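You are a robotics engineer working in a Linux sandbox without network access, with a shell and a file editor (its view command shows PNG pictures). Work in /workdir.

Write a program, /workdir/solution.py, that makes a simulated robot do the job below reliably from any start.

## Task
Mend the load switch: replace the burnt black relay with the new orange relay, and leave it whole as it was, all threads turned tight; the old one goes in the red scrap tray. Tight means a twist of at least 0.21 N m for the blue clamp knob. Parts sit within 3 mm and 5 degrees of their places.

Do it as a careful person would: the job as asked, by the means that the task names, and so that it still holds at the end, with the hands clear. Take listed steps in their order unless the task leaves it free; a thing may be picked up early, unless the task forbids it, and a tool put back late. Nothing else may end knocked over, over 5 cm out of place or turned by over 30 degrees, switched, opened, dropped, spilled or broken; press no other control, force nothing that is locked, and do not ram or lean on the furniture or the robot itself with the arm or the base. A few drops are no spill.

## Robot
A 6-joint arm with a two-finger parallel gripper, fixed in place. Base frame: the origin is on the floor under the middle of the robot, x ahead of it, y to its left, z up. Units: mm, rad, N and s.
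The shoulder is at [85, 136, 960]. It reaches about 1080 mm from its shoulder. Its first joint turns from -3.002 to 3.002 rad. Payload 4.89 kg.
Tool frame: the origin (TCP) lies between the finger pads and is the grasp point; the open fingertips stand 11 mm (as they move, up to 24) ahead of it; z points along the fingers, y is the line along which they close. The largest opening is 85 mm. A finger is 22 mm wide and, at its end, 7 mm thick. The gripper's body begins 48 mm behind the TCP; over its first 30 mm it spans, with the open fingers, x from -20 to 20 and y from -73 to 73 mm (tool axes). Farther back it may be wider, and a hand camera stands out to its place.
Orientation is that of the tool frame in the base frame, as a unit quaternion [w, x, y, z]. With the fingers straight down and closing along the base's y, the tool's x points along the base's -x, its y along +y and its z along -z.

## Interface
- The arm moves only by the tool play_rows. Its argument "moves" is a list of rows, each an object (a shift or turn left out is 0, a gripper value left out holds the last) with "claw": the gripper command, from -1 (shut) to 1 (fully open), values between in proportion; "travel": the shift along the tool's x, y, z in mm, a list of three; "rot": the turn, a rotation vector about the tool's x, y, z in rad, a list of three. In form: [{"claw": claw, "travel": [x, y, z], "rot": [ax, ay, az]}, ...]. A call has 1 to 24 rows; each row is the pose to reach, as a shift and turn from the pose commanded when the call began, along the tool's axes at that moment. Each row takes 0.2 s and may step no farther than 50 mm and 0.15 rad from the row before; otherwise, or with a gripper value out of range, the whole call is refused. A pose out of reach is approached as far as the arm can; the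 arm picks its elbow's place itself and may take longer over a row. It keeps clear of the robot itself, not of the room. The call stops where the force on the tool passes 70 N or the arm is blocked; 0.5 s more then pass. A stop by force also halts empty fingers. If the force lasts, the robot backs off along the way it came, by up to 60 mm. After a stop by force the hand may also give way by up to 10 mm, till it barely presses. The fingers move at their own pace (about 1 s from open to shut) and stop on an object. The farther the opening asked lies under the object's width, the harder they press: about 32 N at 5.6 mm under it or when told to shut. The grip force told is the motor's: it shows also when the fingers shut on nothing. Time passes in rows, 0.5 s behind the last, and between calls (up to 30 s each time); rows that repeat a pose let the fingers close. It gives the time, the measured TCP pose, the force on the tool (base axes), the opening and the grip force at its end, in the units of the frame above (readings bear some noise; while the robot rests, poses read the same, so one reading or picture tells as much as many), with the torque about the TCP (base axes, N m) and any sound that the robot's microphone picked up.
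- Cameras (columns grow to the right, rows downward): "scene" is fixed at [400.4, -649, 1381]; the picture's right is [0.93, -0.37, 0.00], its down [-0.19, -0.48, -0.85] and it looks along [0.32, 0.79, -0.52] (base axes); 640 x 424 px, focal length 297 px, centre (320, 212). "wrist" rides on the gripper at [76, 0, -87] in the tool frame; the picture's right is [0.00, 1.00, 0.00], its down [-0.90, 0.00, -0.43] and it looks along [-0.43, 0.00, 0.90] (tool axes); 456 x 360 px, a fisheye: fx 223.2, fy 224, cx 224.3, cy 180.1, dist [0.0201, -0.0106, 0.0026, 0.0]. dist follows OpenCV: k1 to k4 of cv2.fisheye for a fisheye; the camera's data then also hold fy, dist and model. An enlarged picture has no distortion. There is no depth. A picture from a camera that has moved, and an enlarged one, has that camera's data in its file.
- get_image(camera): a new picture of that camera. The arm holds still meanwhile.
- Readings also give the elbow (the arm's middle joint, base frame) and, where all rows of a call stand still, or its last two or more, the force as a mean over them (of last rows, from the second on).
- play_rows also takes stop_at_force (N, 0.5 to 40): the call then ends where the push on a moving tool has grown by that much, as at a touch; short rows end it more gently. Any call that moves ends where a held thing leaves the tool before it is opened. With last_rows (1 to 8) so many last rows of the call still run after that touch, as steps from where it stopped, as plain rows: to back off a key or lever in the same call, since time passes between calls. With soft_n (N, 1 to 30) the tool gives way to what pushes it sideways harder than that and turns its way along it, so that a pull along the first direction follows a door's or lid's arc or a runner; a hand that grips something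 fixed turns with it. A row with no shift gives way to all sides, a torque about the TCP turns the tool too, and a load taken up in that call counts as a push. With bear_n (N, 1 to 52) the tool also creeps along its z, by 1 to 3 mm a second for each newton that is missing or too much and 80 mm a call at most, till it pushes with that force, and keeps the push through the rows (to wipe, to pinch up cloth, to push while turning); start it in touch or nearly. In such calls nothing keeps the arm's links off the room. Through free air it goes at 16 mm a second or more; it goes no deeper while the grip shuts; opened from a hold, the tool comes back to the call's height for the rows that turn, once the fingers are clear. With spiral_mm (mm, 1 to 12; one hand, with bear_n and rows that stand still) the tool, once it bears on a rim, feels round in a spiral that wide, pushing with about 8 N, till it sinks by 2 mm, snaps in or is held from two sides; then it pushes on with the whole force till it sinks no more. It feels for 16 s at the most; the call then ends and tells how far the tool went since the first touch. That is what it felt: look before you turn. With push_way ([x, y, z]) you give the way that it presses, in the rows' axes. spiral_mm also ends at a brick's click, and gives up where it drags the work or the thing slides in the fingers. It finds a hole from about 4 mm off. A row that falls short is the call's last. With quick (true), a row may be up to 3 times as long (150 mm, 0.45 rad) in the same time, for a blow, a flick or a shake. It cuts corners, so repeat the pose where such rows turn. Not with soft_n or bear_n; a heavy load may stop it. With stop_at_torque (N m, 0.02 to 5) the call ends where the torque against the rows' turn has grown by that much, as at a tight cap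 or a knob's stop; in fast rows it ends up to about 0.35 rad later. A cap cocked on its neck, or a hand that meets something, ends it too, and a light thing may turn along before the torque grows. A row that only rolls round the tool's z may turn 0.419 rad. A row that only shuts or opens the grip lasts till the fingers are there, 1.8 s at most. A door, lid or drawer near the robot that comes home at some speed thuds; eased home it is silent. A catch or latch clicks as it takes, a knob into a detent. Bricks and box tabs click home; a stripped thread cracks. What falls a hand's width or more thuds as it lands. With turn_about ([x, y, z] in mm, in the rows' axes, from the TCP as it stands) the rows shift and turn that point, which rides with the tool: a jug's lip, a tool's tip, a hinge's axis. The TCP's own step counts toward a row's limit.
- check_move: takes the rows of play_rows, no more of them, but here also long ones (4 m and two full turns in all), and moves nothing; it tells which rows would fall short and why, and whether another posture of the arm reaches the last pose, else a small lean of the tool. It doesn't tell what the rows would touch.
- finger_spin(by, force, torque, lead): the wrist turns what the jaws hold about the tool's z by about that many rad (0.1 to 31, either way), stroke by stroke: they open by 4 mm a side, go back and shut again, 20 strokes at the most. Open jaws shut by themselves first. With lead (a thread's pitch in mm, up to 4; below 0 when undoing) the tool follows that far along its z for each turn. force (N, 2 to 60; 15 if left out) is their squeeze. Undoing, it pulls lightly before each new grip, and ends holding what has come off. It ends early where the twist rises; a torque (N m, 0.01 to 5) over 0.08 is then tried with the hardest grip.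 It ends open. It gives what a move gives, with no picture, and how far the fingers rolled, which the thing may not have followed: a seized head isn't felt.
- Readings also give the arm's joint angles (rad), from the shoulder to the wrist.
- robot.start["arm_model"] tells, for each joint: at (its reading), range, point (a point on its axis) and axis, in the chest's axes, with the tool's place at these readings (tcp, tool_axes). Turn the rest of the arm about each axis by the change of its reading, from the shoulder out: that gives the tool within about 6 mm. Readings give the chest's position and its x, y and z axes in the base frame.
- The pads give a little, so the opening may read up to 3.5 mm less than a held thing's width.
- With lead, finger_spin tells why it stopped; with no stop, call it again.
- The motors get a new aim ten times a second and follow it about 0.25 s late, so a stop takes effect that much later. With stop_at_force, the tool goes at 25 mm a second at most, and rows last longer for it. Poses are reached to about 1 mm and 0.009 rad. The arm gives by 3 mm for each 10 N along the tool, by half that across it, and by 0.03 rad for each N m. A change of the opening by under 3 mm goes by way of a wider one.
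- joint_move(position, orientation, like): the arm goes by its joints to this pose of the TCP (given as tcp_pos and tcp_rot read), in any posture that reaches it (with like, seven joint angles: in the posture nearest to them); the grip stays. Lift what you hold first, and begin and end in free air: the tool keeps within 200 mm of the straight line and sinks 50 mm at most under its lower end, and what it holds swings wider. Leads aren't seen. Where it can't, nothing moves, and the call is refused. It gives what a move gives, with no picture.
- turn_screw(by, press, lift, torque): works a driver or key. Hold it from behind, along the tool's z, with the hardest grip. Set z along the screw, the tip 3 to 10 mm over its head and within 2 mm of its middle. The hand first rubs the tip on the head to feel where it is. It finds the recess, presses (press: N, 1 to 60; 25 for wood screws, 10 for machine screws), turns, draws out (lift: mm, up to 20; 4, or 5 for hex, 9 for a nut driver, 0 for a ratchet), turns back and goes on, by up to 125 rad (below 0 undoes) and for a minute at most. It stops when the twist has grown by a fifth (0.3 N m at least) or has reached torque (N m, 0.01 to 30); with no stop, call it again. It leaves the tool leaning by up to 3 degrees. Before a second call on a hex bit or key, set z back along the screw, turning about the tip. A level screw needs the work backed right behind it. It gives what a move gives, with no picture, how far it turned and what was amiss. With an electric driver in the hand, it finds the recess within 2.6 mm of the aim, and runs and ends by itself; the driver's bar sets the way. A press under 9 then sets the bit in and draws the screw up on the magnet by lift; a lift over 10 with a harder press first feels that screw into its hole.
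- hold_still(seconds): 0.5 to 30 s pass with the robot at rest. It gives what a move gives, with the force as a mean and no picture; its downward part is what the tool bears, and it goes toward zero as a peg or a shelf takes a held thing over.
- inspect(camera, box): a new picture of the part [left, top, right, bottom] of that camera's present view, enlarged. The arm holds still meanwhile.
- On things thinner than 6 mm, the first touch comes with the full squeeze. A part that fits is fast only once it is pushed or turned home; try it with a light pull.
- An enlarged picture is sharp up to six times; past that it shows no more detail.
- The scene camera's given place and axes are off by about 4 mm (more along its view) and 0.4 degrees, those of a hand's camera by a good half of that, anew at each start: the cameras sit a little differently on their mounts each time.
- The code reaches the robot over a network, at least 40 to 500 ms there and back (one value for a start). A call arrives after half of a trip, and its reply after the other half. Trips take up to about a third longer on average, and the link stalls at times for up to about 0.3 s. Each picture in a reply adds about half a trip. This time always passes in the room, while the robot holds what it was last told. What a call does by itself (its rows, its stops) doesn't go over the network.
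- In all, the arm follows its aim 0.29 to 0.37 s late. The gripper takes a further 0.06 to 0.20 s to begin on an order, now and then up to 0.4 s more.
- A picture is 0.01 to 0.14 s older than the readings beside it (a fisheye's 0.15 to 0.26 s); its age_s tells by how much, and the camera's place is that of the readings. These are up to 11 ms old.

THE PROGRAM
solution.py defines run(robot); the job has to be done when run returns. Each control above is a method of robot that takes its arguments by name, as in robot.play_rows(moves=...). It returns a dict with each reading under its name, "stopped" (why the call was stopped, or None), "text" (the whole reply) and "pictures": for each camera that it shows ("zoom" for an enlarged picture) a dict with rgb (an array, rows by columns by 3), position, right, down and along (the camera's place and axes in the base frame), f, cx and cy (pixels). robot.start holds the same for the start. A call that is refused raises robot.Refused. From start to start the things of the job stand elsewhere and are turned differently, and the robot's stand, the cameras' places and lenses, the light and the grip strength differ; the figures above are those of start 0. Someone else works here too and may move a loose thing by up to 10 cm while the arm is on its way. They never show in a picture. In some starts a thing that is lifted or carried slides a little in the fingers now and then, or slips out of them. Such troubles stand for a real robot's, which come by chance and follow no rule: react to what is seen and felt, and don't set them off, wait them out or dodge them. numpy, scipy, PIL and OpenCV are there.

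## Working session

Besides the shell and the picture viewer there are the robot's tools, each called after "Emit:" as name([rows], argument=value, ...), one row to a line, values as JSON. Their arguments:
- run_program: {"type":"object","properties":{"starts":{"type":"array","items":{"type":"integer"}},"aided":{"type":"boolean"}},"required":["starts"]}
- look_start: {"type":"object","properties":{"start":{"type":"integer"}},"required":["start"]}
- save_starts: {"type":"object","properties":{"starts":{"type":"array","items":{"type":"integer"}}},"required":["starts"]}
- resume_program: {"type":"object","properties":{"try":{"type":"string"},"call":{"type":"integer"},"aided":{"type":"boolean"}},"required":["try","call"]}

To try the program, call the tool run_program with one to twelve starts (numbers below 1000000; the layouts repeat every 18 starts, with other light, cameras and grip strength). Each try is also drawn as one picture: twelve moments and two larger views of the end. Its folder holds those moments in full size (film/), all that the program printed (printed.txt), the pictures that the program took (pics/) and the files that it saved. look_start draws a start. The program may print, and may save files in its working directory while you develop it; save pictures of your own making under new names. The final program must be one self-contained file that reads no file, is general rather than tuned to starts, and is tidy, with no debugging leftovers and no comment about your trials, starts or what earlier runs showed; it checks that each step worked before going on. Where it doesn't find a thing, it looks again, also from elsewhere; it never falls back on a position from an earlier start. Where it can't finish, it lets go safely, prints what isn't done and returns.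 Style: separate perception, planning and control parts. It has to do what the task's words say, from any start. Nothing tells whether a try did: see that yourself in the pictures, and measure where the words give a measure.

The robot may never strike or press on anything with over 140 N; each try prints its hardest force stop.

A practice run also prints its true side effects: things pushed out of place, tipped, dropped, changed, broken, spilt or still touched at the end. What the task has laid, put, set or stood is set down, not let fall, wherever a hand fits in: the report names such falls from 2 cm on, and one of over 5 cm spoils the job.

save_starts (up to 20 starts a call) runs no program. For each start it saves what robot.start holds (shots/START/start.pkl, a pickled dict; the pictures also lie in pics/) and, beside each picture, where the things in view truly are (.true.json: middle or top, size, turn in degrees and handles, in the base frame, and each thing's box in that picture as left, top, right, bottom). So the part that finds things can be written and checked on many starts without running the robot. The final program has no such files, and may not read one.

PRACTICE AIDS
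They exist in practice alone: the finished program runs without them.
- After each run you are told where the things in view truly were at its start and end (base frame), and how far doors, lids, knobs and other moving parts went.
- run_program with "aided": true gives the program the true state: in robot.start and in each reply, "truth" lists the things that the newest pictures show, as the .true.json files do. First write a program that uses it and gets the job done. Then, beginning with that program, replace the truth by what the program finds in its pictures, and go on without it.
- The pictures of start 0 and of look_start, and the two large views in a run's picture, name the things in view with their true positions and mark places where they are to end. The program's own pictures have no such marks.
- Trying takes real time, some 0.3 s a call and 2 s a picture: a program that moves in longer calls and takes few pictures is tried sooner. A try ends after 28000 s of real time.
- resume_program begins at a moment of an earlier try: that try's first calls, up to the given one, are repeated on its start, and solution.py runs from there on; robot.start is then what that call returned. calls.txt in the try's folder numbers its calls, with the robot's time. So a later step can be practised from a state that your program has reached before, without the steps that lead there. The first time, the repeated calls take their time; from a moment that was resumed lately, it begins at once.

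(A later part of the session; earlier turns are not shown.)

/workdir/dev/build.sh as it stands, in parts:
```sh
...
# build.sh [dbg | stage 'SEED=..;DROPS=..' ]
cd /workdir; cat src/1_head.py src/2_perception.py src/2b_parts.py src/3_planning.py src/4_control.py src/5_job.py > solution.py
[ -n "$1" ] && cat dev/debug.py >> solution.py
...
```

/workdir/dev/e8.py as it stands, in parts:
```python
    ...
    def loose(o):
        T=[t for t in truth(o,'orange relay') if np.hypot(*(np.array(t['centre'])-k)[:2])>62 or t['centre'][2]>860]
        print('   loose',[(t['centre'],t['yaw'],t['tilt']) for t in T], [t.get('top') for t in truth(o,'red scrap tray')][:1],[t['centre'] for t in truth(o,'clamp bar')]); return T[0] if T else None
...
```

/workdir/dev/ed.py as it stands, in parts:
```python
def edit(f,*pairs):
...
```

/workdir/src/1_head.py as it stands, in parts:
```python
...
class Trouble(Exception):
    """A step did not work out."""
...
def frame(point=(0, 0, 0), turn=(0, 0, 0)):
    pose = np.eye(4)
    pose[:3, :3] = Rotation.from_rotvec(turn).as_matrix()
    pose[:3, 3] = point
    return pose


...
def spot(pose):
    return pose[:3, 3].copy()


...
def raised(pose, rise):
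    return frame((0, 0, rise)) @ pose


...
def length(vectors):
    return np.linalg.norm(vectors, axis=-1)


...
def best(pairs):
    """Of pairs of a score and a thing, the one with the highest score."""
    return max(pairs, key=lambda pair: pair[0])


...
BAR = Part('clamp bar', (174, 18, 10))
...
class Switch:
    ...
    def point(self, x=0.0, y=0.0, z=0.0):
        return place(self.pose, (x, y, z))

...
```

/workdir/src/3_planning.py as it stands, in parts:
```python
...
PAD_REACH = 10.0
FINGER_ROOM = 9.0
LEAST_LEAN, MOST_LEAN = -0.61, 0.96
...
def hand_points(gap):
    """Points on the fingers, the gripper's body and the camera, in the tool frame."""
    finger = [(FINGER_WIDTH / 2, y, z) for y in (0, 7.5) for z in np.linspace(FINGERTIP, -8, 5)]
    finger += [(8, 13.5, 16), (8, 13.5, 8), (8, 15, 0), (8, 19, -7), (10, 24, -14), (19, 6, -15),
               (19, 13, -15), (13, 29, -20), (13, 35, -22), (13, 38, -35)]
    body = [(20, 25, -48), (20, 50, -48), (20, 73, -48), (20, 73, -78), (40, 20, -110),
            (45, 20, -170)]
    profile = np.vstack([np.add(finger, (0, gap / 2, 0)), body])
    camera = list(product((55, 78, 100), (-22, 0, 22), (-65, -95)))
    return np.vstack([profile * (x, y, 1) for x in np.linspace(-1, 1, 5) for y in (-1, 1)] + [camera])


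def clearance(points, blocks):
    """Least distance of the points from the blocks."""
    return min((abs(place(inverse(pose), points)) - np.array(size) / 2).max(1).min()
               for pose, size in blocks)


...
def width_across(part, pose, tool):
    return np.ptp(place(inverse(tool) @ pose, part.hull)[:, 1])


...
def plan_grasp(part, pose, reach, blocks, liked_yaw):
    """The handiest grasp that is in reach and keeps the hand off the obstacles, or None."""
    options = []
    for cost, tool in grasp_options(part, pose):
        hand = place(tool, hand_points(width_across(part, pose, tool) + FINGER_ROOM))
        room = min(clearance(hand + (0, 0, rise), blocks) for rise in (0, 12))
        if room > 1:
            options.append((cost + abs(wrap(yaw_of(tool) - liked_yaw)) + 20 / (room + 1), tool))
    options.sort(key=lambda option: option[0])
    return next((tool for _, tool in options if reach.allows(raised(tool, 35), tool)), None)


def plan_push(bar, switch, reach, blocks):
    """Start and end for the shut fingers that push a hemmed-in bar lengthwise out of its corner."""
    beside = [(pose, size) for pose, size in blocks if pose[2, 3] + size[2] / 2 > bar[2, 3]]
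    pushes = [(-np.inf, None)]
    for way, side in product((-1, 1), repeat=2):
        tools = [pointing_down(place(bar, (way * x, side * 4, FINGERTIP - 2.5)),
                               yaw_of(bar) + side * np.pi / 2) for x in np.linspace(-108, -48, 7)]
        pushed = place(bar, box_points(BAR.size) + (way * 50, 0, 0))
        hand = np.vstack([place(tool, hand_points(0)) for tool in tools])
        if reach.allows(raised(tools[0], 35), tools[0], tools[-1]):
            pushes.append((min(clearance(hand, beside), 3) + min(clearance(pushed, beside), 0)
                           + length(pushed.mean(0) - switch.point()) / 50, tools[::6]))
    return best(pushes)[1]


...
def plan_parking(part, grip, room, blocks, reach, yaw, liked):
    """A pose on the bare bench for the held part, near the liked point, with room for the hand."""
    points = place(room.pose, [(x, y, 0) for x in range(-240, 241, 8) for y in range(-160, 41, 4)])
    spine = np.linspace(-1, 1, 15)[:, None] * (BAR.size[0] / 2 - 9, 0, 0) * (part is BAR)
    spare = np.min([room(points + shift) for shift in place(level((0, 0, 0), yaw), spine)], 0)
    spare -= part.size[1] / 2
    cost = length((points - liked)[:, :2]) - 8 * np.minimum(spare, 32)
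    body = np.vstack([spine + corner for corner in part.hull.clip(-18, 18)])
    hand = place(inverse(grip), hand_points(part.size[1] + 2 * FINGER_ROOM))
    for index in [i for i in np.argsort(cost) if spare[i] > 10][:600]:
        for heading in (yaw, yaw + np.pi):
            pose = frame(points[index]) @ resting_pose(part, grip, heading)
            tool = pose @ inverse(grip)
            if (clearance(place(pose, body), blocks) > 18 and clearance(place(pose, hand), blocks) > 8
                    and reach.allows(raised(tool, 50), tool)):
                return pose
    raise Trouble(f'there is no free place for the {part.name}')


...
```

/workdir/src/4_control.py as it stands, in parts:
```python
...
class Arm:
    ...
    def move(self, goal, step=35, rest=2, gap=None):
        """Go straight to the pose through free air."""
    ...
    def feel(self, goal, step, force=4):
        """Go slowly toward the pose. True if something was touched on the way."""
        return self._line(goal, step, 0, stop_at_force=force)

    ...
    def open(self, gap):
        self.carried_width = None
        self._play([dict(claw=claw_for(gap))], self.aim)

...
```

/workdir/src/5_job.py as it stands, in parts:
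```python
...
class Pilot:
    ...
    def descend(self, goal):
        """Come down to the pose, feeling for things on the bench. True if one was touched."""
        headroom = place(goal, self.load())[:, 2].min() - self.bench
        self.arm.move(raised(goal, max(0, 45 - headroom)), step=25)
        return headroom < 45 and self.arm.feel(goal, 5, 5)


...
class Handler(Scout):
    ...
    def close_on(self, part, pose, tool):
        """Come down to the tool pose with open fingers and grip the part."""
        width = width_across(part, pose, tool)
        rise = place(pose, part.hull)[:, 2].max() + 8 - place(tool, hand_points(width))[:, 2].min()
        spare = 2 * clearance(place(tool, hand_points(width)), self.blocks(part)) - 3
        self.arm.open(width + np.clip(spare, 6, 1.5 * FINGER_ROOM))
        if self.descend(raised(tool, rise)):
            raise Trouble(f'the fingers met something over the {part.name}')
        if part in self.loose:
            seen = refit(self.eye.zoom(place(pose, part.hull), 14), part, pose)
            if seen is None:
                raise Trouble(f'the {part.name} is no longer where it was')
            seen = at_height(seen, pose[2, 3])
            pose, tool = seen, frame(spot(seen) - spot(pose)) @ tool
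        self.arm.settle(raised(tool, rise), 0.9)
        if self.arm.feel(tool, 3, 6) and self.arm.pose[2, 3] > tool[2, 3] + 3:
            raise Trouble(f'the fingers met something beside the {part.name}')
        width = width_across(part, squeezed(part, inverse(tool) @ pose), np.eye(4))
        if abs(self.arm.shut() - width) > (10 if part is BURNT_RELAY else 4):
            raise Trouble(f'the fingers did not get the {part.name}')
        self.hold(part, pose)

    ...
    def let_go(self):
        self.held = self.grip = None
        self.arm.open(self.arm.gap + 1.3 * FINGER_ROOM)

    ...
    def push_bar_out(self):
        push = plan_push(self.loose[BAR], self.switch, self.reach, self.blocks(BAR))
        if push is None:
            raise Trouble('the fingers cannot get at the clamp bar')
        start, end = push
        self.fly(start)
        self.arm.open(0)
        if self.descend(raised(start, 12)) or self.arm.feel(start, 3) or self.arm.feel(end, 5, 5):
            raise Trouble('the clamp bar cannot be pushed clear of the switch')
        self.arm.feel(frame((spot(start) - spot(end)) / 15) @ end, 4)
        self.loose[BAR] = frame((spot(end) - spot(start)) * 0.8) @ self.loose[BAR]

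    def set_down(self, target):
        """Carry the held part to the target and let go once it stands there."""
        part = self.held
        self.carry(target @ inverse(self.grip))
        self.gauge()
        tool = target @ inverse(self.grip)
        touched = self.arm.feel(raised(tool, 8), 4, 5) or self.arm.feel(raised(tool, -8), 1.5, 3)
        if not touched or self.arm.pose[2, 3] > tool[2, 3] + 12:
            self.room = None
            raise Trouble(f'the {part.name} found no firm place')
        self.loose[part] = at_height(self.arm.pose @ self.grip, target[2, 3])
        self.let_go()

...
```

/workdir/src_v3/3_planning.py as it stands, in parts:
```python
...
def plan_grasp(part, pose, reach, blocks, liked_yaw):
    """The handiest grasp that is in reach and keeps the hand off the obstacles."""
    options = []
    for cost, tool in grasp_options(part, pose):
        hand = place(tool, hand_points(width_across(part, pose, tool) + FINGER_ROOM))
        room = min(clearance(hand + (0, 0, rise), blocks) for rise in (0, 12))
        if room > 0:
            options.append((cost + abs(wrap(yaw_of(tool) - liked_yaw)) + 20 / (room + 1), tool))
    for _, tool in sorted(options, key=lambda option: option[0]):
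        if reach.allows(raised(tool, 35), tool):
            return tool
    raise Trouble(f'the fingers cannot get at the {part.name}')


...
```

Emit:
run_program(starts=[114,128,109], aided=true)

```text
start 114: the program ran to its end; ended at 420 s after 197 calls; force stops 0; side effects: none; picture: runs/025_start114/film.png
truly, at the start (base frame, mm): clamp bar middle [633.0, 520.0, 874.0], turned -45.0 degrees; orange relay middle [593.0, 559.0, 852.0], turned -45.0 degrees; orange relay middle [617.0, 536.0, 852.0], turned -45.0 degrees; orange relay middle [485.0, 555.0, 817.0], turned 93.0 degrees; orange relay middle [672.0, 480.0, 852.0], turned -45.0 degrees; blue clamp knob middle [633.0, 520.0, 887.0], turned -45.0 degrees; burnt black relay middle [649.0, 503.0, 852.0], turned -45.0 degrees; red scrap tray top [795.0, 357.0, 804.0], turned -45.0 degrees
truly, at the end (base frame, mm): clamp bar middle [533.0, 482.0, 805.0], turned -33.0 degrees; orange relay middle [593.0, 559.0, 852.0], turned -45.0 degrees; orange relay middle [617.0, 536.0, 852.0], turned -45.0 degrees; orange relay middle [474.0, 557.0, 817.0], turned 107.0 degrees; orange relay middle [672.0, 480.0, 852.0], turned -45.0 degrees; blue clamp knob middle [695.0, 288.0, 808.0], turned 24.0 degrees; burnt black relay middle [649.0, 503.0, 852.0], turned -45.0 degrees; red scrap tray top [795.0, 357.0, 804.0], turned -45.0 degrees; load switch middle [633.0, 520.0, 845.0], turned -45.0 degrees; blue spares tray middle [469.0, 690.0, 805.0], turned -54.0 degrees; spare radio module with the yellow sticker middle [681.0, 660.0, 807.0], turned -48.0 degrees; spare radio module with the orange sticker middle [716.0, 691.0, 807.0], turned -44.0 degrees; black module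 tray middle [714.0, 693.0, 804.0], turned -45.0 degrees; red scrap tray middle [795.0, 357.0, 805.0], turned -45.0 degrees; tester contact arm middle [817.0, 596.0, 834.0], turned to -40.0 degrees (shut -40.0, open 0.0); coin cell tester middle [827.0, 573.0, 811.0], turned -45.0 degrees
truly, parts that move: tester contact arm turns from -40 (shut) to 0 (open) degrees: -40 at the start, -40 to -40 on the way, -40 at the end; START key slides from 0 (shut) to 2 (open) mm: -0 at the start, -0 to -0 on the way, -0 at the end
remove bar: the part slipped out of the fingers
DROP clamp bar [([-6.0, -93.0, 4.0], -2.0, 0)]
remove bar: the part slipped out of the fingers
DROP clamp bar [([-6.0, -92.0, 4.0], -2.0, 0)]
remove bar: the part slipped out of the fingers
DROP clamp bar [([-2.0, -65.0, 4.0], 0.0, 0)]
remove bar: the fingers cannot get at the clamp bar
remove bar: the fingers met something beside the clamp bar
remove bar: the part slipped out of the fingers
DROP clamp bar [([-44.0, -97.0, 4.0], 12.0, 0)]

END t 420.1 calls 197 pics 43

start 128: the program ran to its end; ended at 501 s after 214 calls; force stops 0; side effects: none; picture: runs/025_start128/film.png
truly, at the start (base frame, mm): clamp bar middle [668.0, 485.0, 874.0], turned -45.0 degrees; orange relay middle [628.0, 524.0, 852.0], turned -45.0 degrees; orange relay middle [652.0, 501.0, 852.0], turned -45.0 degrees; orange relay middle [458.0, 575.0, 817.0], turned 54.0 degrees; orange relay middle [708.0, 445.0, 852.0], turned -45.0 degrees; blue clamp knob middle [668.0, 485.0, 887.0], turned -45.0 degrees; burnt black relay middle [684.0, 468.0, 852.0], turned -45.0 degrees; red scrap tray top [831.0, 322.0, 804.0], turned -45.0 degrees; red scrap tray middle [831.0, 322.0, 805.0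], turned -45.0 degrees
truly, at the end (base frame, mm): clamp bar middle [615.0, 446.0, 805.0], turned -46.0 degrees; orange relay middle [628.0, 524.0, 852.0], turned -45.0 degrees; orange relay middle [652.0, 501.0, 852.0], turned -45.0 degrees; orange relay middle [458.0, 575.0, 817.0], turned 54.0 degrees; orange relay middle [708.0, 445.0, 852.0], turned -45.0 degrees; blue clamp knob middle [684.0, 332.0, 808.0], turned 27.0 degrees; burnt black relay middle [684.0, 468.0, 852.0], turned -45.0 degrees; red scrap tray top [831.0, 322.0, 804.0], turned -45.0 degrees; load switch middle [668.0, 485.0, 845.0], turned -45.0 degrees; spare radio module with the yellow sticker middle [716.0, 625.0, 807.0], turned -48.0 degrees; blue spares tray middle [512.0, 640.0, 805.0], turned -45.0 degrees; red scrap tray middle [831.0, 322.0, 805.0], turned -45.0 degrees; spare radio module with the orange sticker middle [751.0, 656.0, 807.0], turned -44.0 degrees; tester contact arm middle [852.0, 561.0, 834.0], turned to -40.0 degrees (shut -40.0, open 0.0); black module tray middle [749.0, 658.0, 804.0], turned -45.0 degrees; coin cell tester middle [862.0, 538.0, 811.0], turned -45.0 degrees
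truly, parts that move: tester contact arm turns from -40 (shut) to 0 (open) degrees: -40 at the start, -40 to -40 on the way, -40 at the end; START key slides from 0 (shut) to 2 (open) mm: -0 at the start, -0 to -0 on the way, -0 at the end
remove bar: the part slipped out of the fingers
DROP clamp bar [([1.0, -41.0, 38.0], -1.0, 0)]
remove bar: the clamp bar cannot be pushed clear of the switch
remove bar: the part slipped out of the fingers
DROP clamp bar [([24.0, -42.0, 38.0], -1.0, 0)]
remove bar: the part slipped out of the fingers
DROP clamp bar [([-12.0, -72.0, 4.0], 0.0, 0)]
remove bar: the part slipped out of the fingers
DROP clamp bar [([-10.0, -64.0, 4.0], -1.0, 0)]

END t 500.5 calls 214 pics 44

start 109: the program ran to its end; ended at 399 s after 177 calls; force stops 0; side effects: none; picture: runs/025_start109/film.png
truly, at the start (base frame, mm): clamp bar middle [633.0, 520.0, 874.0], turned -45.0 degrees; orange relay middle [593.0, 560.0, 852.0], turned -45.0 degrees; orange relay middle [616.0, 536.0, 852.0], turned -45.0 degrees; orange relay middle [378.0, 621.0, 817.0], turned -122.0 degrees; orange relay middle [672.0, 480.0, 852.0], turned -45.0 degrees; blue clamp knob middle [633.0, 520.0, 887.0], turned -45.0 degrees; burnt black relay middle [649.0, 504.0, 852.0], turned -45.0 degrees; red scrap tray top [795.0, 357.0, 804.0], turned -45.0 degrees
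truly, at the end (base frame, mm): clamp bar middle [552.0, 453.0, 805.0], turned -45.0 degrees; orange relay middle [593.0, 560.0, 852.0], turned -45.0 degrees; orange relay middle [616.0, 536.0, 852.0], turned -45.0 degrees; orange relay middle [378.0, 621.0, 817.0], turned -122.0 degrees; orange relay middle [672.0, 480.0, 852.0], turned -45.0 degrees; blue clamp knob middle [649.0, 367.0, 808.0], turned 23.0 degrees; burnt black relay middle [649.0, 504.0, 852.0], turned -45.0 degrees; red scrap tray top [795.0, 357.0, 804.0], turned -45.0 degrees; load switch middle [633.0, 520.0, 845.0], turned -45.0 degrees; blue spares tray middle [477.0, 675.0, 805.0], turned -45.0 degrees; spare radio module with the yellow sticker middle [681.0, 660.0, 807.0], turned -48.0 degrees; red scrap tray middle [795.0, 357.0, 805.0], turned -45.0 degrees; spare radio module with the orange sticker middle [716.0, 691.0, 807.0], turned -44.0 degrees; tester contact arm middle [817.0, 597.0, 834.0], turned to -40.0 degrees (shut -40.0, open 0.0); black module tray middle [714.0, 693.0, 804.0], turned -45.0 degrees; coin cell tester middle [827.0, 573.0, 811.0], turned -45.0 degrees
truly, parts that move: tester contact arm turns from -40 (shut) to 0 (open) degrees: -40 at the start, -40 to -40 on the way, -40 at the end; START key slides from 0 (shut) to 2 (open) mm: -0 at the start, -0 to -0 on the way, -0 at the end
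remove bar: the part slipped out of the fingers
DROP clamp bar [([-0.0, -34.0, 39.0], 0.0, 180)]
remove bar: the clamp bar cannot be pushed clear of the switch
remove bar: the part slipped out of the fingers
DROP clamp bar [([-17.0, -34.0, 39.0], 1.0, 180)]
remove bar: the part slipped out of the fingers
DROP clamp bar [([-10.0, -92.0, 5.0], 0.0, 180)]
remove bar: the part slipped out of the fingers
DROP clamp bar [([-9.0, -104.0, 5.0], 0.0, 180)]

END t 398.3 calls 177 pics 38
```

```bash
cd /workdir; n=$(grep -n 'DROP' runs/025_start114/log.txt | sed -n 3p | cut -d: -f1); tail -n +$n runs/025_start114/log.txt | grep -v 'view_from\|fly>move\|staged' | head -44 | cut -c1-200; echo; for s in 128 109; do grep -B6 'pushed clear' runs/025_start$s/log.txt | cut -c1-200; done; grep -h 'push_bar_out>feel' runs/025_start1{28,09}/log.txt | cut -c1-200
```

```text
!! DROP clamp bar [([-2.0, -65.0, 4.0], 0.0, 0)]
v028_survey []
    fit_bar [584.9 473.7 807.4] y-44.8 t0.0
v029_look_at [('clamp b', [585.0, 475.0, 805.0], -45.0, 0)]
    fit_bar [584.8 474.1 805.9] y-44.7 t0.0
v030_look_at [('clamp b', [585.0, 475.0, 805.0], -45.0, 0)]
    fit_bar [584.7 474.  805.6] y-44.8 t0.0
  c135  299.1 push_bar_out>open n1 [106.7 -70.5 128.3] y-135 e [ 0.7 -0.1  0.2] F [ 0.1  0.  -0.4] M-0.01 g 0.2   
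  c136  300.9 descend>move n5 [106.5 -68.9  67.7] y-135 e [-0.9  0.1  0.8] F [ 0.8  0.1 -0.1] M0.01 g 0.2   
  c137  303.1 descend>feel n7 [107.5 -68.9  37.9] y-135 e [-0.8 -1.  -0.1] F [ 0.4 -0.1  0. ] M0.00 g 0.2   
  c138  304.9 push_bar_out>feel n5 [106.  -69.6  25.9] y-135 e [-0.1  0.6 -0.1] F [ 0.6  0.9 -0.3] M-0.01 g 0.2   
  c139  308.3 push_bar_out>feel n13 [ 47.  -70.2  25. ] y-135 e [ 0.2 -0.4  0.8] F [-0.6  0.2  0. ] M-0.01 g 0.2   
  c140  309.5 push_bar_out>feel n2 [ 50.7 -71.1  25.9] y-135 e [ 1.1 -0.2 -0.1] F [0.5 0.8 0.1] M0.01 g 0.2   
v031_look_at [('clamp b', [552.0, 512.0, 805.0], -47.0, 0)]
    fit_bar [552.2 511.7 805.7] y-47.2 t0.0
!! remove bar: the fingers cannot get at the clamp bar
  c144  317.2 back_off>open n1 [-49.  -66.4 130.2] y135 e [-0.4 -0.1 -0.2] F [-0.2 -0.6 -0.5] M-0.01 g 85.0   
  c145  318.2 back_off>move n1 [-49.  -66.4 130.2] y135 e [-0.4 -0.1 -0.2] F [0.7 0.5 0.1] M0.00 g 85.0   
v032_look_at [('clamp b', [552.0, 512.0, 805.0], -47.0, 0)]
    fit_bar [552.1 512.  805.9] y-47.2 t0.0
v033_look_at [('clamp b', [552.0, 512.0, 805.0], -47.0, 0)]
    fit_bar [552.2 512.1 806. ] y-47.2 t0.0
  c152  334.6 push_bar_out>open n1 [ 56.7 -69.5 127.1] y-137 e [-0.9 -0.3  1.4] F [ 0.3 -0.6 -0.6] M-0.03 g 0.0   
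  c153  336.3 descend>move n5 [ 55.9 -68.5  67.6] y-137 e [-1.9  0.6  0.9] F [-0.1  0.1 -0.4] M0.03 g 0.0   
  c154  338.5 descend>feel n7 [ 55.4 -70.9  38.4] y-137 e [ 0.6  1.  -0.2] F [-0.9  0.2 -0.8] M0.01 g 0.0   
  c155  340.3 push_bar_out>feel n5 [ 55.3 -69.7  26.7] y-137 e [-0.6  1.1 -0.5] F [-0.9  0.4 -0.3] M-0.01 g 0.0   
  c156  343.7 push_bar_out>feel n13 [ -4.1 -67.8  25.7] y-137 e [-0.2  0.5  0.5] F [ 0.5 -1.1  0.8] M0.01 g 0.0   
  c157  344.9 push_bar_out>feel n2 [  0.5 -67.2  25.6] y-137 e [-1.  -0.1  0.6] F [0.1 0.2 0.4] M0.01 g 0.0   
v034_look_at [('clamp b', [517.0, 549.0, 805.0], -47.0, 0), ('orange ', [475.0, 557.0, 817.0], 106.0, 0)]
    fit_bar [517.7 548.8 805.6] y-47.1 t0.0
  c162  354.9 close_on>open n1 [-176.4  -58.8  128.2] y-48 e [1.3 1.1 0.3] F [ 0.4  0.2 -0.1] M0.00 g 31.2   
  c163  356.6 descend>move n5 [-177.5  -57.3   68.1] y-48 e [ 0.1 -0.4  0.4] F [-0.1 -0.3  0.4] M0.03 g 31.2   
  c164  358.6 descend>feel n6 [-176.9  -56.4   40.9] y-48 e [ 0.7 -1.3  0.4] F [-0.4  0.7  0.2] M0.02 g 31.2   
v035_close_on []
    fit_bar [517.6 548.6 806.1] y-47.0 t0.0
    refit [517.6 548.6 806.1] y-47.0 t0.0
  c166  360.2 close_on>settle n3 [-177.6  -57.8   40.9] y-48 e [-0.  -0.1  0.4] F [0.2 0.2 0.4] M0.00 g 31.2   
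  c167  361.6 close_on>settle n3 [-177.6  -57.8   40.9] y-48 e [-0.  -0.1  0.4] F [ 0.   0.6 -0.3] M-0.03 g 31.2   
  c168  363.4 close_on>feel n6 [-177.4  -57.4   33.2] y-48 e [ 0.2 -0.5 -7.9] F [-0.6 -0.2  0.4] M-0.01 g 31.2  stopped in row 6: TOUCH 
!! remove bar: the fingers met something beside the clamp bar
  c169  364.6 back_off>open n1 [-177.4  -57.3   33.1] y-48 e [-0.1 -0.1  0.1] F [ 0.7 -0.2 -0.5] M-0.02 g 37.1   
  c170  366.4 back_off>move n5 [-177.   -57.9  129.6] y-48 e [ 0.4  0.5 -0.9] F [-0.2  0.2  0. ] M-0.02 g 37.1   
v036_look_at [('clamp b', [517.0, 549.0, 805.0], -47.0, 0), ('orange ', [475.0, 557.0, 817.0], 106.0, 0)]
    fit_bar [517.5 549.  805.6] y-47.0 t0.0

    fit_bar [638.9 455.  839.5] y-45.9 t0.0
  c81  200.0 fly>move n15 [-108.1  -43.4  129.1] y-136 e [-0.2  0.6 -0.6] F [ 1.4 -0.7  0.2] M0.01 g 84.8   
  c82  202.2 push_bar_out>open n1 [-108.1  -43.4  129.1] y-136 e [-0.2  0.6 -0.6] F [ 0.   0.4 -0.4] M-0.01 g 0.0   
  c83  204.1 descend>move n5 [-109.5  -43.7   70.5] y-136 e [0.1 2.  1.2] F [-0.7  0.2 -0.8] M0.00 g 0.0   
  c84  206.0 push_bar_out>feel n5 [-107.   -43.3   59.2] y-136 e [-0.3 -0.5  0.5] F [ 0.3 -1.5  0.6] M-0.01 g 0.0   
  c85  207.7 push_bar_out>feel n13 [-95.4 -44.4  59.2] y-136 e [ 0.7 47.9  0.5] F [-0.5  0.5 -0.1] M0.01 g 0.0  stopped in row 5: TOUCH 
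!! remove bar: the clamp bar cannot be pushed clear of the switch
    fit_bar [607.9 496.1 838.2] y-44.8 t0.0
  c81  193.6 fly>move n15 [108.9 -38.2 126.6] y-135 e [ 0.7 -1.1  1.9] F [0.6 0.1 0.2] M-0.03 g 85.1   
  c82  195.8 push_bar_out>open n1 [108.7 -38.2 126.6] y-135 e [ 0.7 -0.9  1.9] F [0.3 0.5 0.3] M0.04 g 0.0   
  c83  197.6 descend>move n5 [109.1 -37.8  69.2] y-135 e [ 0.3 -1.3  2.3] F [ 0.1 -0.2 -0.4] M-0.02 g 0.0   
  c84  199.2 push_bar_out>feel n4 [107.2 -37.9  59.6] y-135 e [ 0.4  0.6 -0.1] F [ 0.6  0.3 -0.1] M-0.05 g 0.0   
  c85  200.9 push_bar_out>feel n13 [ 96.6 -36.8  59.4] y-135 e [ -0.8 -48.8   0.1] F [ 0.6 -0.2  0.1] M0.02 g 0.0  stopped in row 5: TOUCH 
!! remove bar: the clamp bar cannot be pushed clear of the switch
  c84  206.0 push_bar_out>feel n5 [-107.   -43.3   59.2] y-136 e [-0.3 -0.5  0.5] F [ 0.3 -1.5  0.6] M-0.01 g 0.0   
  c85  207.7 push_bar_out>feel n13 [-95.4 -44.4  59.2] y-136 e [ 0.7 47.9  0.5] F [-0.5  0.5 -0.1] M0.01 g 0.0  stopped in row 5: TOUCH 
  c93  226.2 push_bar_out>feel n5 [-86.9 -43.9  75.6] y-136 e [-0.2 -0.4 -0.8] F [-0.1  0.4  0. ] M0.01 g 0.0   
  c94  229.7 push_bar_out>feel n13 [-27.7 -45.2  68.2] y-136 e [ 0.1 -0.   0. ] F [ 0.2 -1.1  0. ] M-0.04 g 0.0   
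  c95  230.9 push_bar_out>feel n2 [-31.3 -44.8  68.1] y-136 e [-0.3 -0.4  0.6] F [ 0.5  0.  -0.3] M-0.02 g 0.0   
  c170  405.6 push_bar_out>feel n5 [ 94.8 -69.4  27.1] y45 e [-1.4 -1.1 -1.7] F [-0.2  0.4 -0.7] M0.00 g 0.0   
  c171  409.1 push_bar_out>feel n13 [ 34.7 -68.1  27.4] y45 e [ 0.1 -1.2 -2. ] F [ 1.7 -0.5  2.2] M-0.02 g 0.0   
  c172  410.4 push_bar_out>feel n2 [ 38.9 -68.7  27.2] y45 e [-0.5 -1.  -1.8] F [ 0.1  1.  -0.5] M-0.01 g 0.0   
  c84  199.2 push_bar_out>feel n4 [107.2 -37.9  59.6] y-135 e [ 0.4  0.6 -0.1] F [ 0.6  0.3 -0.1] M-0.05 g 0.0   
  c85  200.9 push_bar_out>feel n13 [ 96.6 -36.8  59.4] y-135 e [ -0.8 -48.8   0.1] F [ 0.6 -0.2  0.1] M0.02 g 0.0  stopped in row 5: TOUCH 
```

```bash
cd /workdir; grep -h 'DROP\|close_on>feel\|close_on>shut' runs/023_start117/log.txt runs/023_start128/log.txt | cut -c1-170
```

```text
  c64  151.0 close_on>feel n6 [-0.3  1.8 94.6] y-45 e [-0.3 -1.8 -0.1] F [-1.3  0.5 -1.1] M0.00 g 23.9   
  c65  153.0 close_on>shut n2 [-0.3  0.9 94.5] y-45 e [-0.3 -0.9 -0. ] F [-2.1 -2.   0.4] M-0.03 g 17.9   
!! DROP clamp bar [([28.0, -118.0, 4.0], 1.0, 0)]
  c103  228.2 close_on>feel n6 [ 31.1 -95.8  24.6] y-43 e [-0.4  0.5  0.6] F [-0.9 -0.5 -0.1] M-0.02 g 31.3   
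  c104  230.1 close_on>shut n2 [ 31.1 -95.9  24.6] y-43 e [-0.4  0.6  0.6] F [ 0.9 -0.6  0.2] M0.00 g 18.1   
!! DROP clamp bar [([31.0, -96.0, 4.0], 1.0, 0)]
  c127  279.0 close_on>feel n6 [ 31.3 -96.3  24.2] y-44 e [-0.3  0.3  1. ] F [ 0.3 -0.2  0.2] M-0.01 g 32.0   
  c128  280.8 close_on>shut n2 [ 31.4 -96.2  24.2] y-44 e [-0.2  0.2  1. ] F [0.4 0.2 0.3] M0.03 g 18.1   
!! DROP clamp bar [([0.0, -38.0, 38.0], 0.0, 0)]
  c148  321.6 close_on>feel n6 [-50.  -38.1  59.5] y-45 e [-0.4  0.7 -0.6] F [0.1 0.1 0.4] M-0.01 g 24.4   
  c149  323.2 close_on>shut n2 [-50.  -38.1  59.6] y-45 e [-0.5  0.8 -0.7] F [ 0.5 -0.1 -0.2] M-0.01 g 18.1   
  c163  348.8 close_on>feel n6 [  32.8 -132.5   24.9] y-45 e [-0.5 -0.4  0.5] F [0.4 0.3 0. ] M-0.02 g 31.1   
  c164  350.6 close_on>shut n2 [  32.9 -132.5   25.1] y-45 e [-0.4 -0.4  0.3] F [ 0.2  0.2 -0.2] M0.04 g 18.2   
!! DROP clamp bar [([18.0, -91.0, 4.0], 0.0, 0)]
  c187  396.3 close_on>feel n6 [ 17.4 -90.4  24.6] y-46 e [-0.8 -0.2  0.5] F [-0.5  0.   0.4] M-0.01 g 24.6   
  c188  398.0 close_on>shut n2 [ 17.3 -90.5  24.7] y-46 e [-0.8 -0.2  0.4] F [-0.2 -0.4  0.1] M-0.03 g 17.8   
!! DROP clamp bar [([7.0, -40.0, 38.0], 6.0, 180)]
  c210  440.3 close_on>feel n6 [-22.4 -45.2  59.2] y-39 e [-0.1  1.5 -0.2] F [ 0.3  0.2 -0.3] M0.01 g 24.2   
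  c211  442.0 close_on>shut n2 [-22.4 -45.1  59.7] y-39 e [-0.1  1.3 -0.7] F [0.8 1.  0.7] M0.02 g 17.8   
!! DROP clamp bar [([25.0, -112.0, 4.0], 2.0, 180)]
  c235  491.0 close_on>feel n6 [  25.5 -112.1   25.7] y-44 e [ 0.4  0.3 -0.7] F [ 0.7  0.6 -0.4] M0.01 g 31.2   
  c236  492.9 close_on>shut n2 [  25.5 -112.1   25.7] y-44 e [ 0.4  0.3 -0.7] F [0.1 0.8 0. ] M0.00 g 18.1   
!! DROP clamp bar [([18.0, -88.0, 4.0], 0.0, 180)]
  c260  538.8 close_on>feel n6 [ 18.  -87.8  25.3] y-46 e [ 0.5 -0.4  0.3] F [ 0.5 -0.1  0.7] M0.00 g 23.6   
  c261  540.4 close_on>shut n2 [ 18.1 -87.9  25.5] y-46 e [ 0.5 -0.3  0.1] F [ 0.1  0.5 -0.7] M-0.02 g 18.1   
!! DROP clamp bar [([12.0, -73.0, 4.0], -3.0, 180)]
  c63  151.9 close_on>feel n6 [-0.2  1.6 95.1] y-45 e [-0.2 -1.6 -0.6] F [-0.2 -0.7  0.5] M-0.03 g 24.3   
  c64  153.8 close_on>shut n2 [-0.3  1.  95.2] y-45 e [-0.3 -1.  -0.7] F [-1.5 -1.7  0.3] M0.02 g 18.3   
!! DROP clamp bar [([1.0, -38.0, 38.0], -1.0, 0)]
  c86  200.4 close_on>feel n6 [ 51.7 -38.2  60.1] y-47 e [ 0.7 -0.7 -1.1] F [-1.9 -1.7  1.5] M0.02 g 23.8 pop  
  c87  202.1 close_on>shut n2 [ 51.7 -38.4  59.1] y-47 e [ 0.7 -0.5 -0.1] F [-0.1  0.5  0.3] M-0.02 g 18.0   
  c102  228.8 close_on>feel n6 [-25.1 -99.1  24.4] y-45 e [-0.4  0.3  0.6] F [ 0.   0.  -0.4] M0.00 g 31.3   
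  c103  230.4 close_on>shut n2 [-25.  -99.2  24.6] y-45 e [-0.3  0.3  0.4] F [ 0.7 -0.4 -0.2] M0.03 g 17.9   
!! DROP clamp bar [([0.0, 1.0, 73.0], -42.0, 0)]
```

```bash
cd /workdir; cat > /tmp/e.py <<'E'
exec(open('/workdir/dev/ed.py').read())
edit('3_planning.py',
('    finger += [(8, 13.5, 16)','    body = [(20'),'''    finger += [(8, 13, z) for z in (16, 8, 0, -8)]
    finger += [(19, 6, -15), (19, 13, -15), (13, 21, -21), (13, 29, -20), (13, 35, -23),
               (13, 38, -35)]
''',
"FINGER_ROOM = 9.0","LEAST_SPARE, MOST_SPARE = 6.0, 13.0",
"hand_points(width_across(part, pose, tool) + FINGER_ROOM))","hand_points(width_across(part, pose, tool) + LEAST_SPARE))",
"        if room > 1:","        if room > 0:",
"hand_points(part.size[1] + 2 * FINGER_ROOM)","hand_points(part.size[1] + MOST_SPARE)",
("            pushes.append((min(","    return best(pushes)"),'''            room = min(clearance(hand, beside), 3) + 3 * min(clearance(pushed, beside), 0)
            outward = length(pushed.mean(0) - switch.point())
            pushes.append((room + outward / 100, tools[::6]))
''')
edit('5_job.py',"np.clip(spare, 6, 1.5 * FINGER_ROOM)","np.clip(spare, LEAST_SPARE, MOST_SPARE)","self.arm.gap + 1.3 * FINGER_ROOM","self.arm.gap + MOST_SPARE",
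("        if self.descend(raised(start, 12))","    def set_down"),'''        if self.descend(raised(start, 12)) or self.arm.feel(start, 3):
            raise Trouble('the fingers met something at the end of the clamp bar')
        self.arm.feel(end, 3, 8)
        shift = spot(self.arm.pose) - spot(start)
        self.arm.move(frame((spot(start) - spot(end)) / 12) @ self.arm.aim)
        self.loose[BAR] = frame(shift * 0.8) @ self.loose[BAR]

''')
E
python3 /tmp/e.py; grep -n FINGER_ROOM src/*.py;  dev/build.sh stage "DROPS=dict(scrap_burnt_relay=2, mount_new_relay=3); P_DROP=0.8; TRIES=10; UNTIL='mount_bar'; SEED=0"; cat dev/stage.py | sed -n 1,22p >/dev/null
```

```text
1950 solution.py
```

Emit:
run_program(starts=[114,128,109,117], aided=true)

```text
start 114: the program ran to its end; ended at 636 s after 303 calls; force stops 0; side effects: none; picture: runs/026_start114/film.png
truly, at the start (base frame, mm): clamp bar middle [633.0, 520.0, 874.0], turned -45.0 degrees; orange relay middle [593.0, 559.0, 852.0], turned -45.0 degrees; orange relay middle [617.0, 536.0, 852.0], turned -45.0 degrees; orange relay middle [485.0, 555.0, 817.0], turned 93.0 degrees; orange relay middle [672.0, 480.0, 852.0], turned -45.0 degrees; blue clamp knob middle [633.0, 520.0, 887.0], turned -45.0 degrees; burnt black relay middle [649.0, 503.0, 852.0], turned -45.0 degrees; red scrap tray top [795.0, 357.0, 804.0], turned -45.0 degrees
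truly, at the end (base frame, mm): clamp bar middle [539.0, 449.0, 805.0], turned -45.0 degrees; orange relay middle [593.0, 559.0, 852.0], turned -45.0 degrees; orange relay middle [616.0, 536.0, 852.0], turned -45.0 degrees; orange relay middle [649.0, 503.0, 852.0], turned -45.0 degrees; orange relay middle [672.0, 480.0, 852.0], turned -45.0 degrees; blue clamp knob middle [650.0, 367.0, 808.0], turned 23.0 degrees; burnt black relay middle [799.0, 353.0, 821.0], turned -45.0 degrees; red scrap tray top [795.0, 357.0, 804.0], turned -45.0 degrees; load switch middle [633.0, 520.0, 845.0], turned -45.0 degrees; spare radio module with the yellow sticker middle [681.0, 660.0, 807.0], turned -48.0 degrees; tester contact arm middle [817.0, 596.0, 834.0], turned to -40.0 degrees (shut -40.0, open 0.0); coin cell tester middle [827.0, 573.0, 811.0], turned -45.0 degrees; spare radio module with the orange sticker middle [716.0, 691.0, 807.0], turned -44.0 degrees; black module tray middle [714.0, 693.0, 804.0], turned -45.0 degrees; red scrap tray middle [795.0, 357.0, 805.0], turned -45.0 degrees; spare radio module with the blue sticker middle [752.0, 722.0, 807.0], turned -40.0 degrees
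truly, parts that move: tester contact arm turns from -40 (shut) to 0 (open) degrees: -40 at the start, -40 to -40 on the way, -40 at the end; START key slides from 0 (shut) to 2 (open) mm: -0 at the start, -0 to -0 on the way, -0 at the end; jig clamp turns from 0 (shut) to 105 (open) degrees: 105 at the start, 105 to 105 on the way, 105 at the end; jig turn catch turns from 0 (shut) to 90 (open) degrees: 90 at the start, 90 to 90 on the way, 90 at the end; PING key slides from 0 (shut) to 2 (open) mm: -0 at the start, -0 to -0 on the way, -0 at the end; LOG key slides from 0 (shut) to 2 (open) mm: -0 at the start, -0 to -0 on the way, -0 at the end; HALT key slides from 0 (shut) to 2 (open) mm: -0 at the start, -0 to -0 on the way, -0 at the end; METER key slides from 0 (shut) to 2 (open) mm: -0 at the start, -0 to -0 on the way, -0 at the end
scrap burnt relay: the part slipped out of the fingers
DROP burnt relay [([114.0, -39.0, 17.0], 0.0, 0)]
scrap burnt relay: the part slipped out of the fingers
DROP burnt relay [([114.0, -41.0, 17.0], 3.0, 0)]
scrap burnt relay: the burnt relay is nowhere to be seen
mount new relay: the part slipped out of the fingers
DROP new relay [([-90.0, -70.0, 17.0], 148.0, 0)]
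mount new relay: the part slipped out of the fingers
DROP new relay [([-105.0, -80.0, 17.0], -55.0, 0)]

END t 635.9 calls 303 pics 80

start 128: the program ran to its end; ended at 750 s after 303 calls; force stops 0; side effects: none; picture: runs/026_start128/film.png
truly, at the start (base frame, mm): clamp bar middle [668.0, 485.0, 874.0], turned -45.0 degrees; orange relay middle [628.0, 524.0, 852.0], turned -45.0 degrees; orange relay middle [652.0, 501.0, 852.0], turned -45.0 degrees; orange relay middle [458.0, 575.0, 817.0], turned 54.0 degrees; orange relay middle [708.0, 445.0, 852.0], turned -45.0 degrees; blue clamp knob middle [668.0, 485.0, 887.0], turned -45.0 degrees; burnt black relay middle [684.0, 468.0, 852.0], turned -45.0 degrees; red scrap tray top [831.0, 322.0, 804.0], turned -45.0 degrees; red scrap tray middle [831.0, 322.0, 805.0], turned -45.0 degrees
truly, at the end (base frame, mm): clamp bar middle [550.0, 445.0, 805.0], turned -31.0 degrees; orange relay middle [628.0, 524.0, 852.0], turned -45.0 degrees; orange relay middle [652.0, 501.0, 852.0], turned -45.0 degrees; orange relay middle [472.0, 534.0, 817.0], turned -139.0 degrees; orange relay middle [708.0, 445.0, 852.0], turned -45.0 degrees; blue clamp knob middle [685.0, 332.0, 808.0], turned 32.0 degrees; burnt black relay middle [827.0, 325.0, 814.0], turned -134.0 degrees; red scrap tray top [831.0, 322.0, 804.0], turned -45.0 degrees; load switch middle [668.0, 485.0, 845.0], turned -45.0 degrees; spare radio module with the yellow sticker middle [716.0, 625.0, 807.0], turned -48.0 degrees; spare radio module with the orange sticker middle [751.0, 656.0, 807.0], turned -44.0 degrees; black module tray middle [749.0, 658.0, 804.0], turned -45.0 degrees; coin cell tester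 middle [862.0, 538.0, 811.0], turned -45.0 degrees; blue spares tray middle [512.0, 640.0, 805.0], turned -45.0 degrees; red scrap tray middle [831.0, 322.0, 805.0], turned -45.0 degrees; spare radio module with the blue sticker middle [787.0, 687.0, 807.0], turned -40.0 degrees
truly, parts that move: tester contact arm turns from -40 (shut) to 0 (open) degrees: -40 at the start, -40 to -40 on the way, -40 at the end; jig clamp turns from 0 (shut) to 105 (open) degrees: 105 at the start, 105 to 105 on the way, 105 at the end; power source slide switch slides from 0 (shut) to 3 (open) mm: 0 at the start, 0 to 0 on the way, 0 at the end; BTN1 button slides from 0 (shut) to 1 (open) mm: -0 at the start, -0 to -0 on the way, -0 at the end; BTN0 button slides from 0 (shut) to 1 (open) mm: -0 at the start, -0 to -0 on the way, -0 at the end; START key slides from 0 (shut) to 2 (open) mm: -0 at the start, -0 to -0 on the way, -0 at the end; jig turn catch turns from 0 (shut) to 90 (open) degrees: 90 at the start, 90 to 90 on the way, 90 at the end; PING key slides from 0 (shut) to 2 (open) mm: -0 at the start, -0 to -0 on the way, -0 at the end
scrap burnt relay: the part slipped out of the fingers
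DROP burnt relay [([73.0, -38.0, 44.0], 190.0, 90)]
mount new relay: the part slipped out of the fingers
DROP new relay [([-15.0, -46.0, 51.0], 159.0, 0)]
mount new relay: the part slipped out of the fingers
DROP new relay [([-129.0, -82.0, 13.0], -127.0, 90)]
mount new relay: the new relay found no firm place
DROP new relay [([-144.0, -128.0, 175.0], 177.0, 35)]
mount new relay: the new relay found no firm place
mount new relay: the new relay found no firm place
mount new relay: the new relay found no firm place
mount new relay: the new relay found no firm place
mount new relay: the new relay found no firm place
mount new relay: the new relay found no firm place
mount new relay: the new relay found no firm place
free hand: the new relay found no firm place
Not done: mount new relay, mount bar, mount knob
END t 749.8 calls 303 pics 70

start 109: the program ran to its end; ended at 796 s after 366 calls; force stops 0; side effects: none; picture: runs/026_start109/film.png
truly, at the start (base frame, mm): clamp bar middle [633.0, 520.0, 874.0], turned -45.0 degrees; orange relay middle [593.0, 560.0, 852.0], turned -45.0 degrees; orange relay middle [616.0, 536.0, 852.0], turned -45.0 degrees; orange relay middle [378.0, 621.0, 817.0], turned -122.0 degrees; orange relay middle [672.0, 480.0, 852.0], turned -45.0 degrees; blue clamp knob middle [633.0, 520.0, 887.0], turned -45.0 degrees; burnt black relay middle [649.0, 504.0, 852.0], turned -45.0 degrees; red scrap tray top [795.0, 357.0, 804.0], turned -45.0 degrees
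truly, at the end (base frame, mm): clamp bar middle [546.0, 454.0, 805.0], turned -44.0 degrees; orange relay middle [593.0, 560.0, 852.0], turned -45.0 degrees; orange relay middle [616.0, 536.0, 852.0], turned -45.0 degrees; orange relay middle [649.0, 504.0, 852.0], turned -45.0 degrees; orange relay middle [672.0, 480.0, 852.0], turned -45.0 degrees; blue clamp knob middle [650.0, 365.0, 808.0], turned 24.0 degrees; burnt black relay middle [795.0, 355.0, 821.0], turned -45.0 degrees; red scrap tray top [795.0, 357.0, 804.0], turned -45.0 degrees; load switch middle [633.0, 520.0, 845.0], turned -45.0 degrees; spare radio module with the yellow sticker middle [681.0, 660.0, 807.0], turned -48.0 degrees; tester contact arm middle [817.0, 597.0, 834.0], turned to -40.0 degrees (shut -40.0, open 0.0); coin cell tester middle [827.0, 573.0, 811.0], turned -45.0 degrees; spare radio module with the orange sticker middle [716.0, 691.0, 807.0], turned -44.0 degrees; black module tray middle [714.0, 693.0, 804.0], turned -45.0 degrees; red scrap tray middle [795.0, 357.0, 805.0], turned -45.0 degrees; spare radio module with the blue sticker middle [751.0, 722.0, 807.0], turned -40.0 degrees
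truly, parts that move: START key slides from 0 (shut) to 2 (open) mm: -0 at the start, -0 to -0 on the way, -0 at the end; tester contact arm turns from -40 (shut) to 0 (open) degrees: -40 at the start, -40 to -40 on the way, -40 at the end; jig clamp turns from 0 (shut) to 105 (open) degrees: 105 at the start, 105 to 105 on the way, 105 at the end; jig turn catch turns from 0 (shut) to 90 (open) degrees: 90 at the start, 90 to 90 on the way, 90 at the end
scrap burnt relay: the part slipped out of the fingers
DROP burnt relay [([24.0, -31.0, 54.0], 0.0, 11)]
scrap burnt relay: the part slipped out of the fingers
DROP burnt relay [([22.0, -31.0, 51.0], 1.0, 0)]
mount new relay: the part slipped out of the fingers
DROP new relay [([9.0, -72.0, 10.0], 68.0, 90)]
mount new relay: the part slipped out of the fingers
DROP new relay [([1.0, -71.0, 10.0], 88.0, 90)]
mount new relay: the new relay found no firm place
DROP new relay [([-138.0, -79.0, 162.0], -79.0, 55)]
mount new relay: the new relay found no firm place
mount new relay: the new relay found no firm place
mount new relay: the new relay found no firm place
mount new relay: the new relay found no firm place
mount new relay: the part slipped out of the fingers

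END t 795.9 calls 366 pics 84

start 117: the program ran to its end; ended at 466 s after 221 calls; force stops 0; side effects: none; picture: runs/026_start117/film.png
truly, at the start (base frame, mm): clamp bar middle [527.0, 626.0, 874.0], turned -45.0 degrees; orange relay middle [487.0, 665.0, 852.0], turned -45.0 degrees; orange relay middle [511.0, 642.0, 852.0], turned -45.0 degrees; orange relay middle [388.0, 620.0, 817.0], turned -115.0 degrees; orange relay middle [566.0, 586.0, 852.0], turned -45.0 degrees; blue clamp knob middle [527.0, 626.0, 887.0], turned -45.0 degrees; burnt black relay middle [543.0, 610.0, 852.0], turned -45.0 degrees; red scrap tray top [689.0, 463.0, 804.0], turned -45.0 degrees; load switch middle [527.0, 626.0, 845.0], turned -45.0 degrees; red scrap tray middle [689.0, 463.0, 805.0], turned -45.0 degrees
truly, at the end (base frame, mm): clamp bar middle [465.0, 507.0, 805.0], turned -45.0 degrees; orange relay middle [487.0, 665.0, 852.0], turned -45.0 degrees; orange relay middle [510.0, 642.0, 852.0], turned -45.0 degrees; orange relay middle [543.0, 609.0, 852.0], turned 135.0 degrees; orange relay middle [566.0, 586.0, 852.0], turned -45.0 degrees; blue clamp knob middle [569.0, 431.0, 808.0], turned 21.0 degrees; burnt black relay middle [656.0, 485.0, 814.0], turned 136.0 degrees; red scrap tray top [689.0, 463.0, 804.0], turned -45.0 degrees; load switch middle [527.0, 625.0, 845.0], turned -45.0 degrees; spare radio module with the yellow sticker middle [575.0, 766.0, 807.0], turned -48.0 degrees; tester contact arm middle [711.0, 702.0, 834.0], turned to -40.0 degrees (shut -40.0, open 0.0); coin cell tester middle [721.0, 679.0, 811.0], turned -45.0 degrees; spare radio module with the orange sticker middle [610.0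, 797.0, 807.0], turned -44.0 degrees; black module tray middle [608.0, 799.0, 804.0], turned -45.0 degrees; red scrap tray middle [689.0, 463.0, 805.0], turned -45.0 degrees; spare radio module with the blue sticker middle [646.0, 828.0, 807.0], turned -40.0 degrees
truly, parts that move: START key slides from 0 (shut) to 2 (open) mm: -0 at the start, -0 to -0 on the way, -0 at the end; tester contact arm turns from -40 (shut) to 0 (open) degrees: -40 at the start, -40 to -40 on the way, -40 at the end; jig turn catch turns from 0 (shut) to 90 (open) degrees: 90 at the start, 90 to 90 on the way, 90 at the end
scrap burnt relay: the part slipped out of the fingers
DROP burnt relay [([191.0, -8.0, 14.0], 181.0, 90)]
mount new relay: the part slipped out of the fingers
DROP new relay [([11.0, -34.0, 50.0], -1.0, 81)]
mount new relay: the new relay is no longer where it was
mount new relay: the part slipped out of the fingers
DROP new relay [([-99.0, -90.0, 10.0], -62.0, 90)]
mount new relay: the part slipped out of the fingers
DROP new relay [([-155.0, -109.0, 10.0], -11.0, 90)]

END t 465.7 calls 221 pics 45
```

```bash
cd /workdir; for s in 128; do n=$(grep -n 'DROP new' runs/026_start$s/log.txt | sed -n 2p | cut -d: -f1); tail -n +$n runs/026_start$s/log.txt | grep -v 'view_from\|staged' | head -40 | cut -c1-210; done
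```

```text
!! DROP new relay [([-129.0, -82.0, 13.0], -127.0, 90)]
  c185  426.3 fly>move n8 [-128.7  -81.8  129.9] y-93 e [-0.2 -0.4  0.1] F [-1.1  0.6  0.9] M0.02 g 84.5   
  c187  429.9 fly>move n12 [-128.7  -81.8  129.5] y-25 e [ 0.3 -0.3  0.5] F [-0.8  0.3 -0.2] M0.02 g 84.5   
  c189  434.6 fly>move n17 [-143.6  -99.7  199.2] y-130 e [-0.5 -0.6  0.8] F [ 0.8  0.2 -0.7] M0.03 g 84.5   
v047_survey []
  c191  439.5 fly>move n18 [-130.1  -83.   128.6] y-19 e [ 1.6 -0.3  1.4] F [-0.6  0.3  0.2] M-0.02 g 84.5   
v048_look_at [('orange ', [519.0, 518.0, 813.0], -172.0, 90)]
    fit_resting [517.9 518.5 812.7] y8.4 t90.0
  c193  443.2 fly>move n9 [-140.4  -75.1  128. ] y-82 e [0.1 0.1 0.5] F [ 0.4 -0.6  1. ] M-0.02 g 84.5   
  c194  446.1 fly>move n10 [-139.6  -74.5  127.6] y-82 e [ 0.4 -0.8  0.3] F [-0.6 -0.4 -0.1] M-0.02 g 59.9   
  c195  447.6 close_on>open n1 [-139.5  -74.6  127.6] y-82 e [ 0.4 -0.8  0.4] F [ 0.2  0.4 -0.2] M0.00 g 33.9   
  c196  449.4 descend>move n5 [-139.6  -74.7   67.3] y-82 e [ 0.2 -0.6  0.6] F [ 0.  -0.9  0.1] M-0.02 g 33.9   
  c197  451.1 descend>feel n3 [-138.6  -73.9   56.4] y-82 e [ 0.7 -1.9  0.7] F [ 0.6 -0.1 -0.3] M-0.03 g 33.9   
v049_close_on [('orange ', [519.0, 518.0, 813.0], -172.0, 90)]
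    refit [518.4 518.6 812.7] y8.5 t90.0
  c199  453.0 close_on>settle n3 [-139.8  -74.6   55.4] y-82 e [-0.5 -0.1  0.7] F [ 0.4 -0.6 -0.1] M-0.03 g 33.9   
  c200  456.4 close_on>feel n12 [-140.7  -74.5   22.6] y-82 e [-0.8  0.4 -0. ] F [-0.6  0.2 -0.2] M0.02 g 33.9   
  c201  458.2 close_on>shut n2 [-140.7  -74.5   22.8] y-82 e [-0.6  0.4 -0.1] F [0.  0.9 0.5] M0.00 g 20.8   
  c203  465.7 set_down>carry n22 [-134.1 -100.4   52.6] y-45 e [-0.   0.2  0.7] F [0.8 0.  1. ] M0.01 g 22.0   
v050_gauge [('orange ', [506.0, 502.0, 818.0], -145.0, 0)]
    fit_held ('[-0.9  0.  17.1] y-90.0 t145.0', '->', 'None', 'world', False)
  c205  467.7 set_down>feel n4 [-133.9 -100.4   52.6] y-45 e [ -8.    0.2 -11. ] F [ 0.2 -1.4 -0.3] M-0.03 g 22.0  stopped in row 2: TOUCH 
!! mount new relay: the new relay found no firm place
  c206  469.6 back_off>move n5 [-134.1 -101.7  135.3] y-45 e [0.4 1.3 0.8] F [-0.4  0.4 -0.7] M-0.01 g 22.0   
  c207  471.5 fly>move n5 [-133.8 -100.   143.1] y-45 e [ 0.1 -0.4  1.1] F [ 0.2  0.7 -0.5] M0.00 g 22.0   
  c208  475.2 fly>move n14 [-144.5 -101.2  199.1] y-130 e [0.9 0.4 0.9] F [ 0.6 -0.1 -0.1] M0.03 g 22.0   
v051_survey []
!! DROP new relay [([-144.0, -128.0, 175.0], 177.0, 35)]
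  c211  478.4 fly>move n8 [-144.  -128.   254.7] y-93 e [ 0.5  0.1 -0.2] F [ 0.   0.8 -0.1] M0.01 g 22.0   
  c213  482.1 fly>move n12 [-144.2 -127.8  254.3] y-25 e [-0.   0.2  0.2] F [-0.8  0.1 -0.4] M0.00 g 22.0   
  c215  487.1 fly>move n19 [ -0.4   1.7 199.2] y-141 e [-1.7  0.6  0.8] F [0.2 0.4 0.4] M0.00 g 22.0   
v054_survey []
  c217  498.3 set_down>carry n24 [-100.4  -80.9   62.2] y-76 e [-0.1  0.5  0.7] F [ 0.1  0.1 -0.1] M-0.02 g 22.0   
  c218  499.8 set_down>carry n9 [-104.2  -82.5   60.1] y-73 e [ 38.9 -21.5 -37.2] F [-0.7  0.3  0.1] M0.02 g 22.0  stopped in row 2: TOUCH 
  c219  501.6 fly>move n5 [-104.3  -82.2  141.7] y-73 e [-0.3 -0.2 -0. ] F [ 0.9  0.2 -0.8] M0.00 g 22.0   
  c220  504.1 fly>move n8 [-157.7 -103.   145.1] y-45 e [-0.3 -1.  -0.9] F [ 0.1  0.7 -0.1] M0.00 g 21.6   
  c221  506.3 fly>move n7 [-157.3 -103.8  136. ] y-45 e [ 0.1 -0.2 -0. ] F [ 0.2 -0.7 -0.3] M0.03 g 21.6   
v055_gauge [('orange ', [487.0, 516.0, 901.0], -144.0, 1)]
    fit_held ('[-0.9  0.  17.1] y-90.0 t145.0', '->', 'None', 'world', False)
  c223  512.4 set_down>feel n24 [-157.6 -104.4   52.6] y-45 e [-5.7  0.4 -7.8] F [ 0.7 -0.8 -0.4] M-0.04 g 21.6  stopped in row 24: TOUCH 
```

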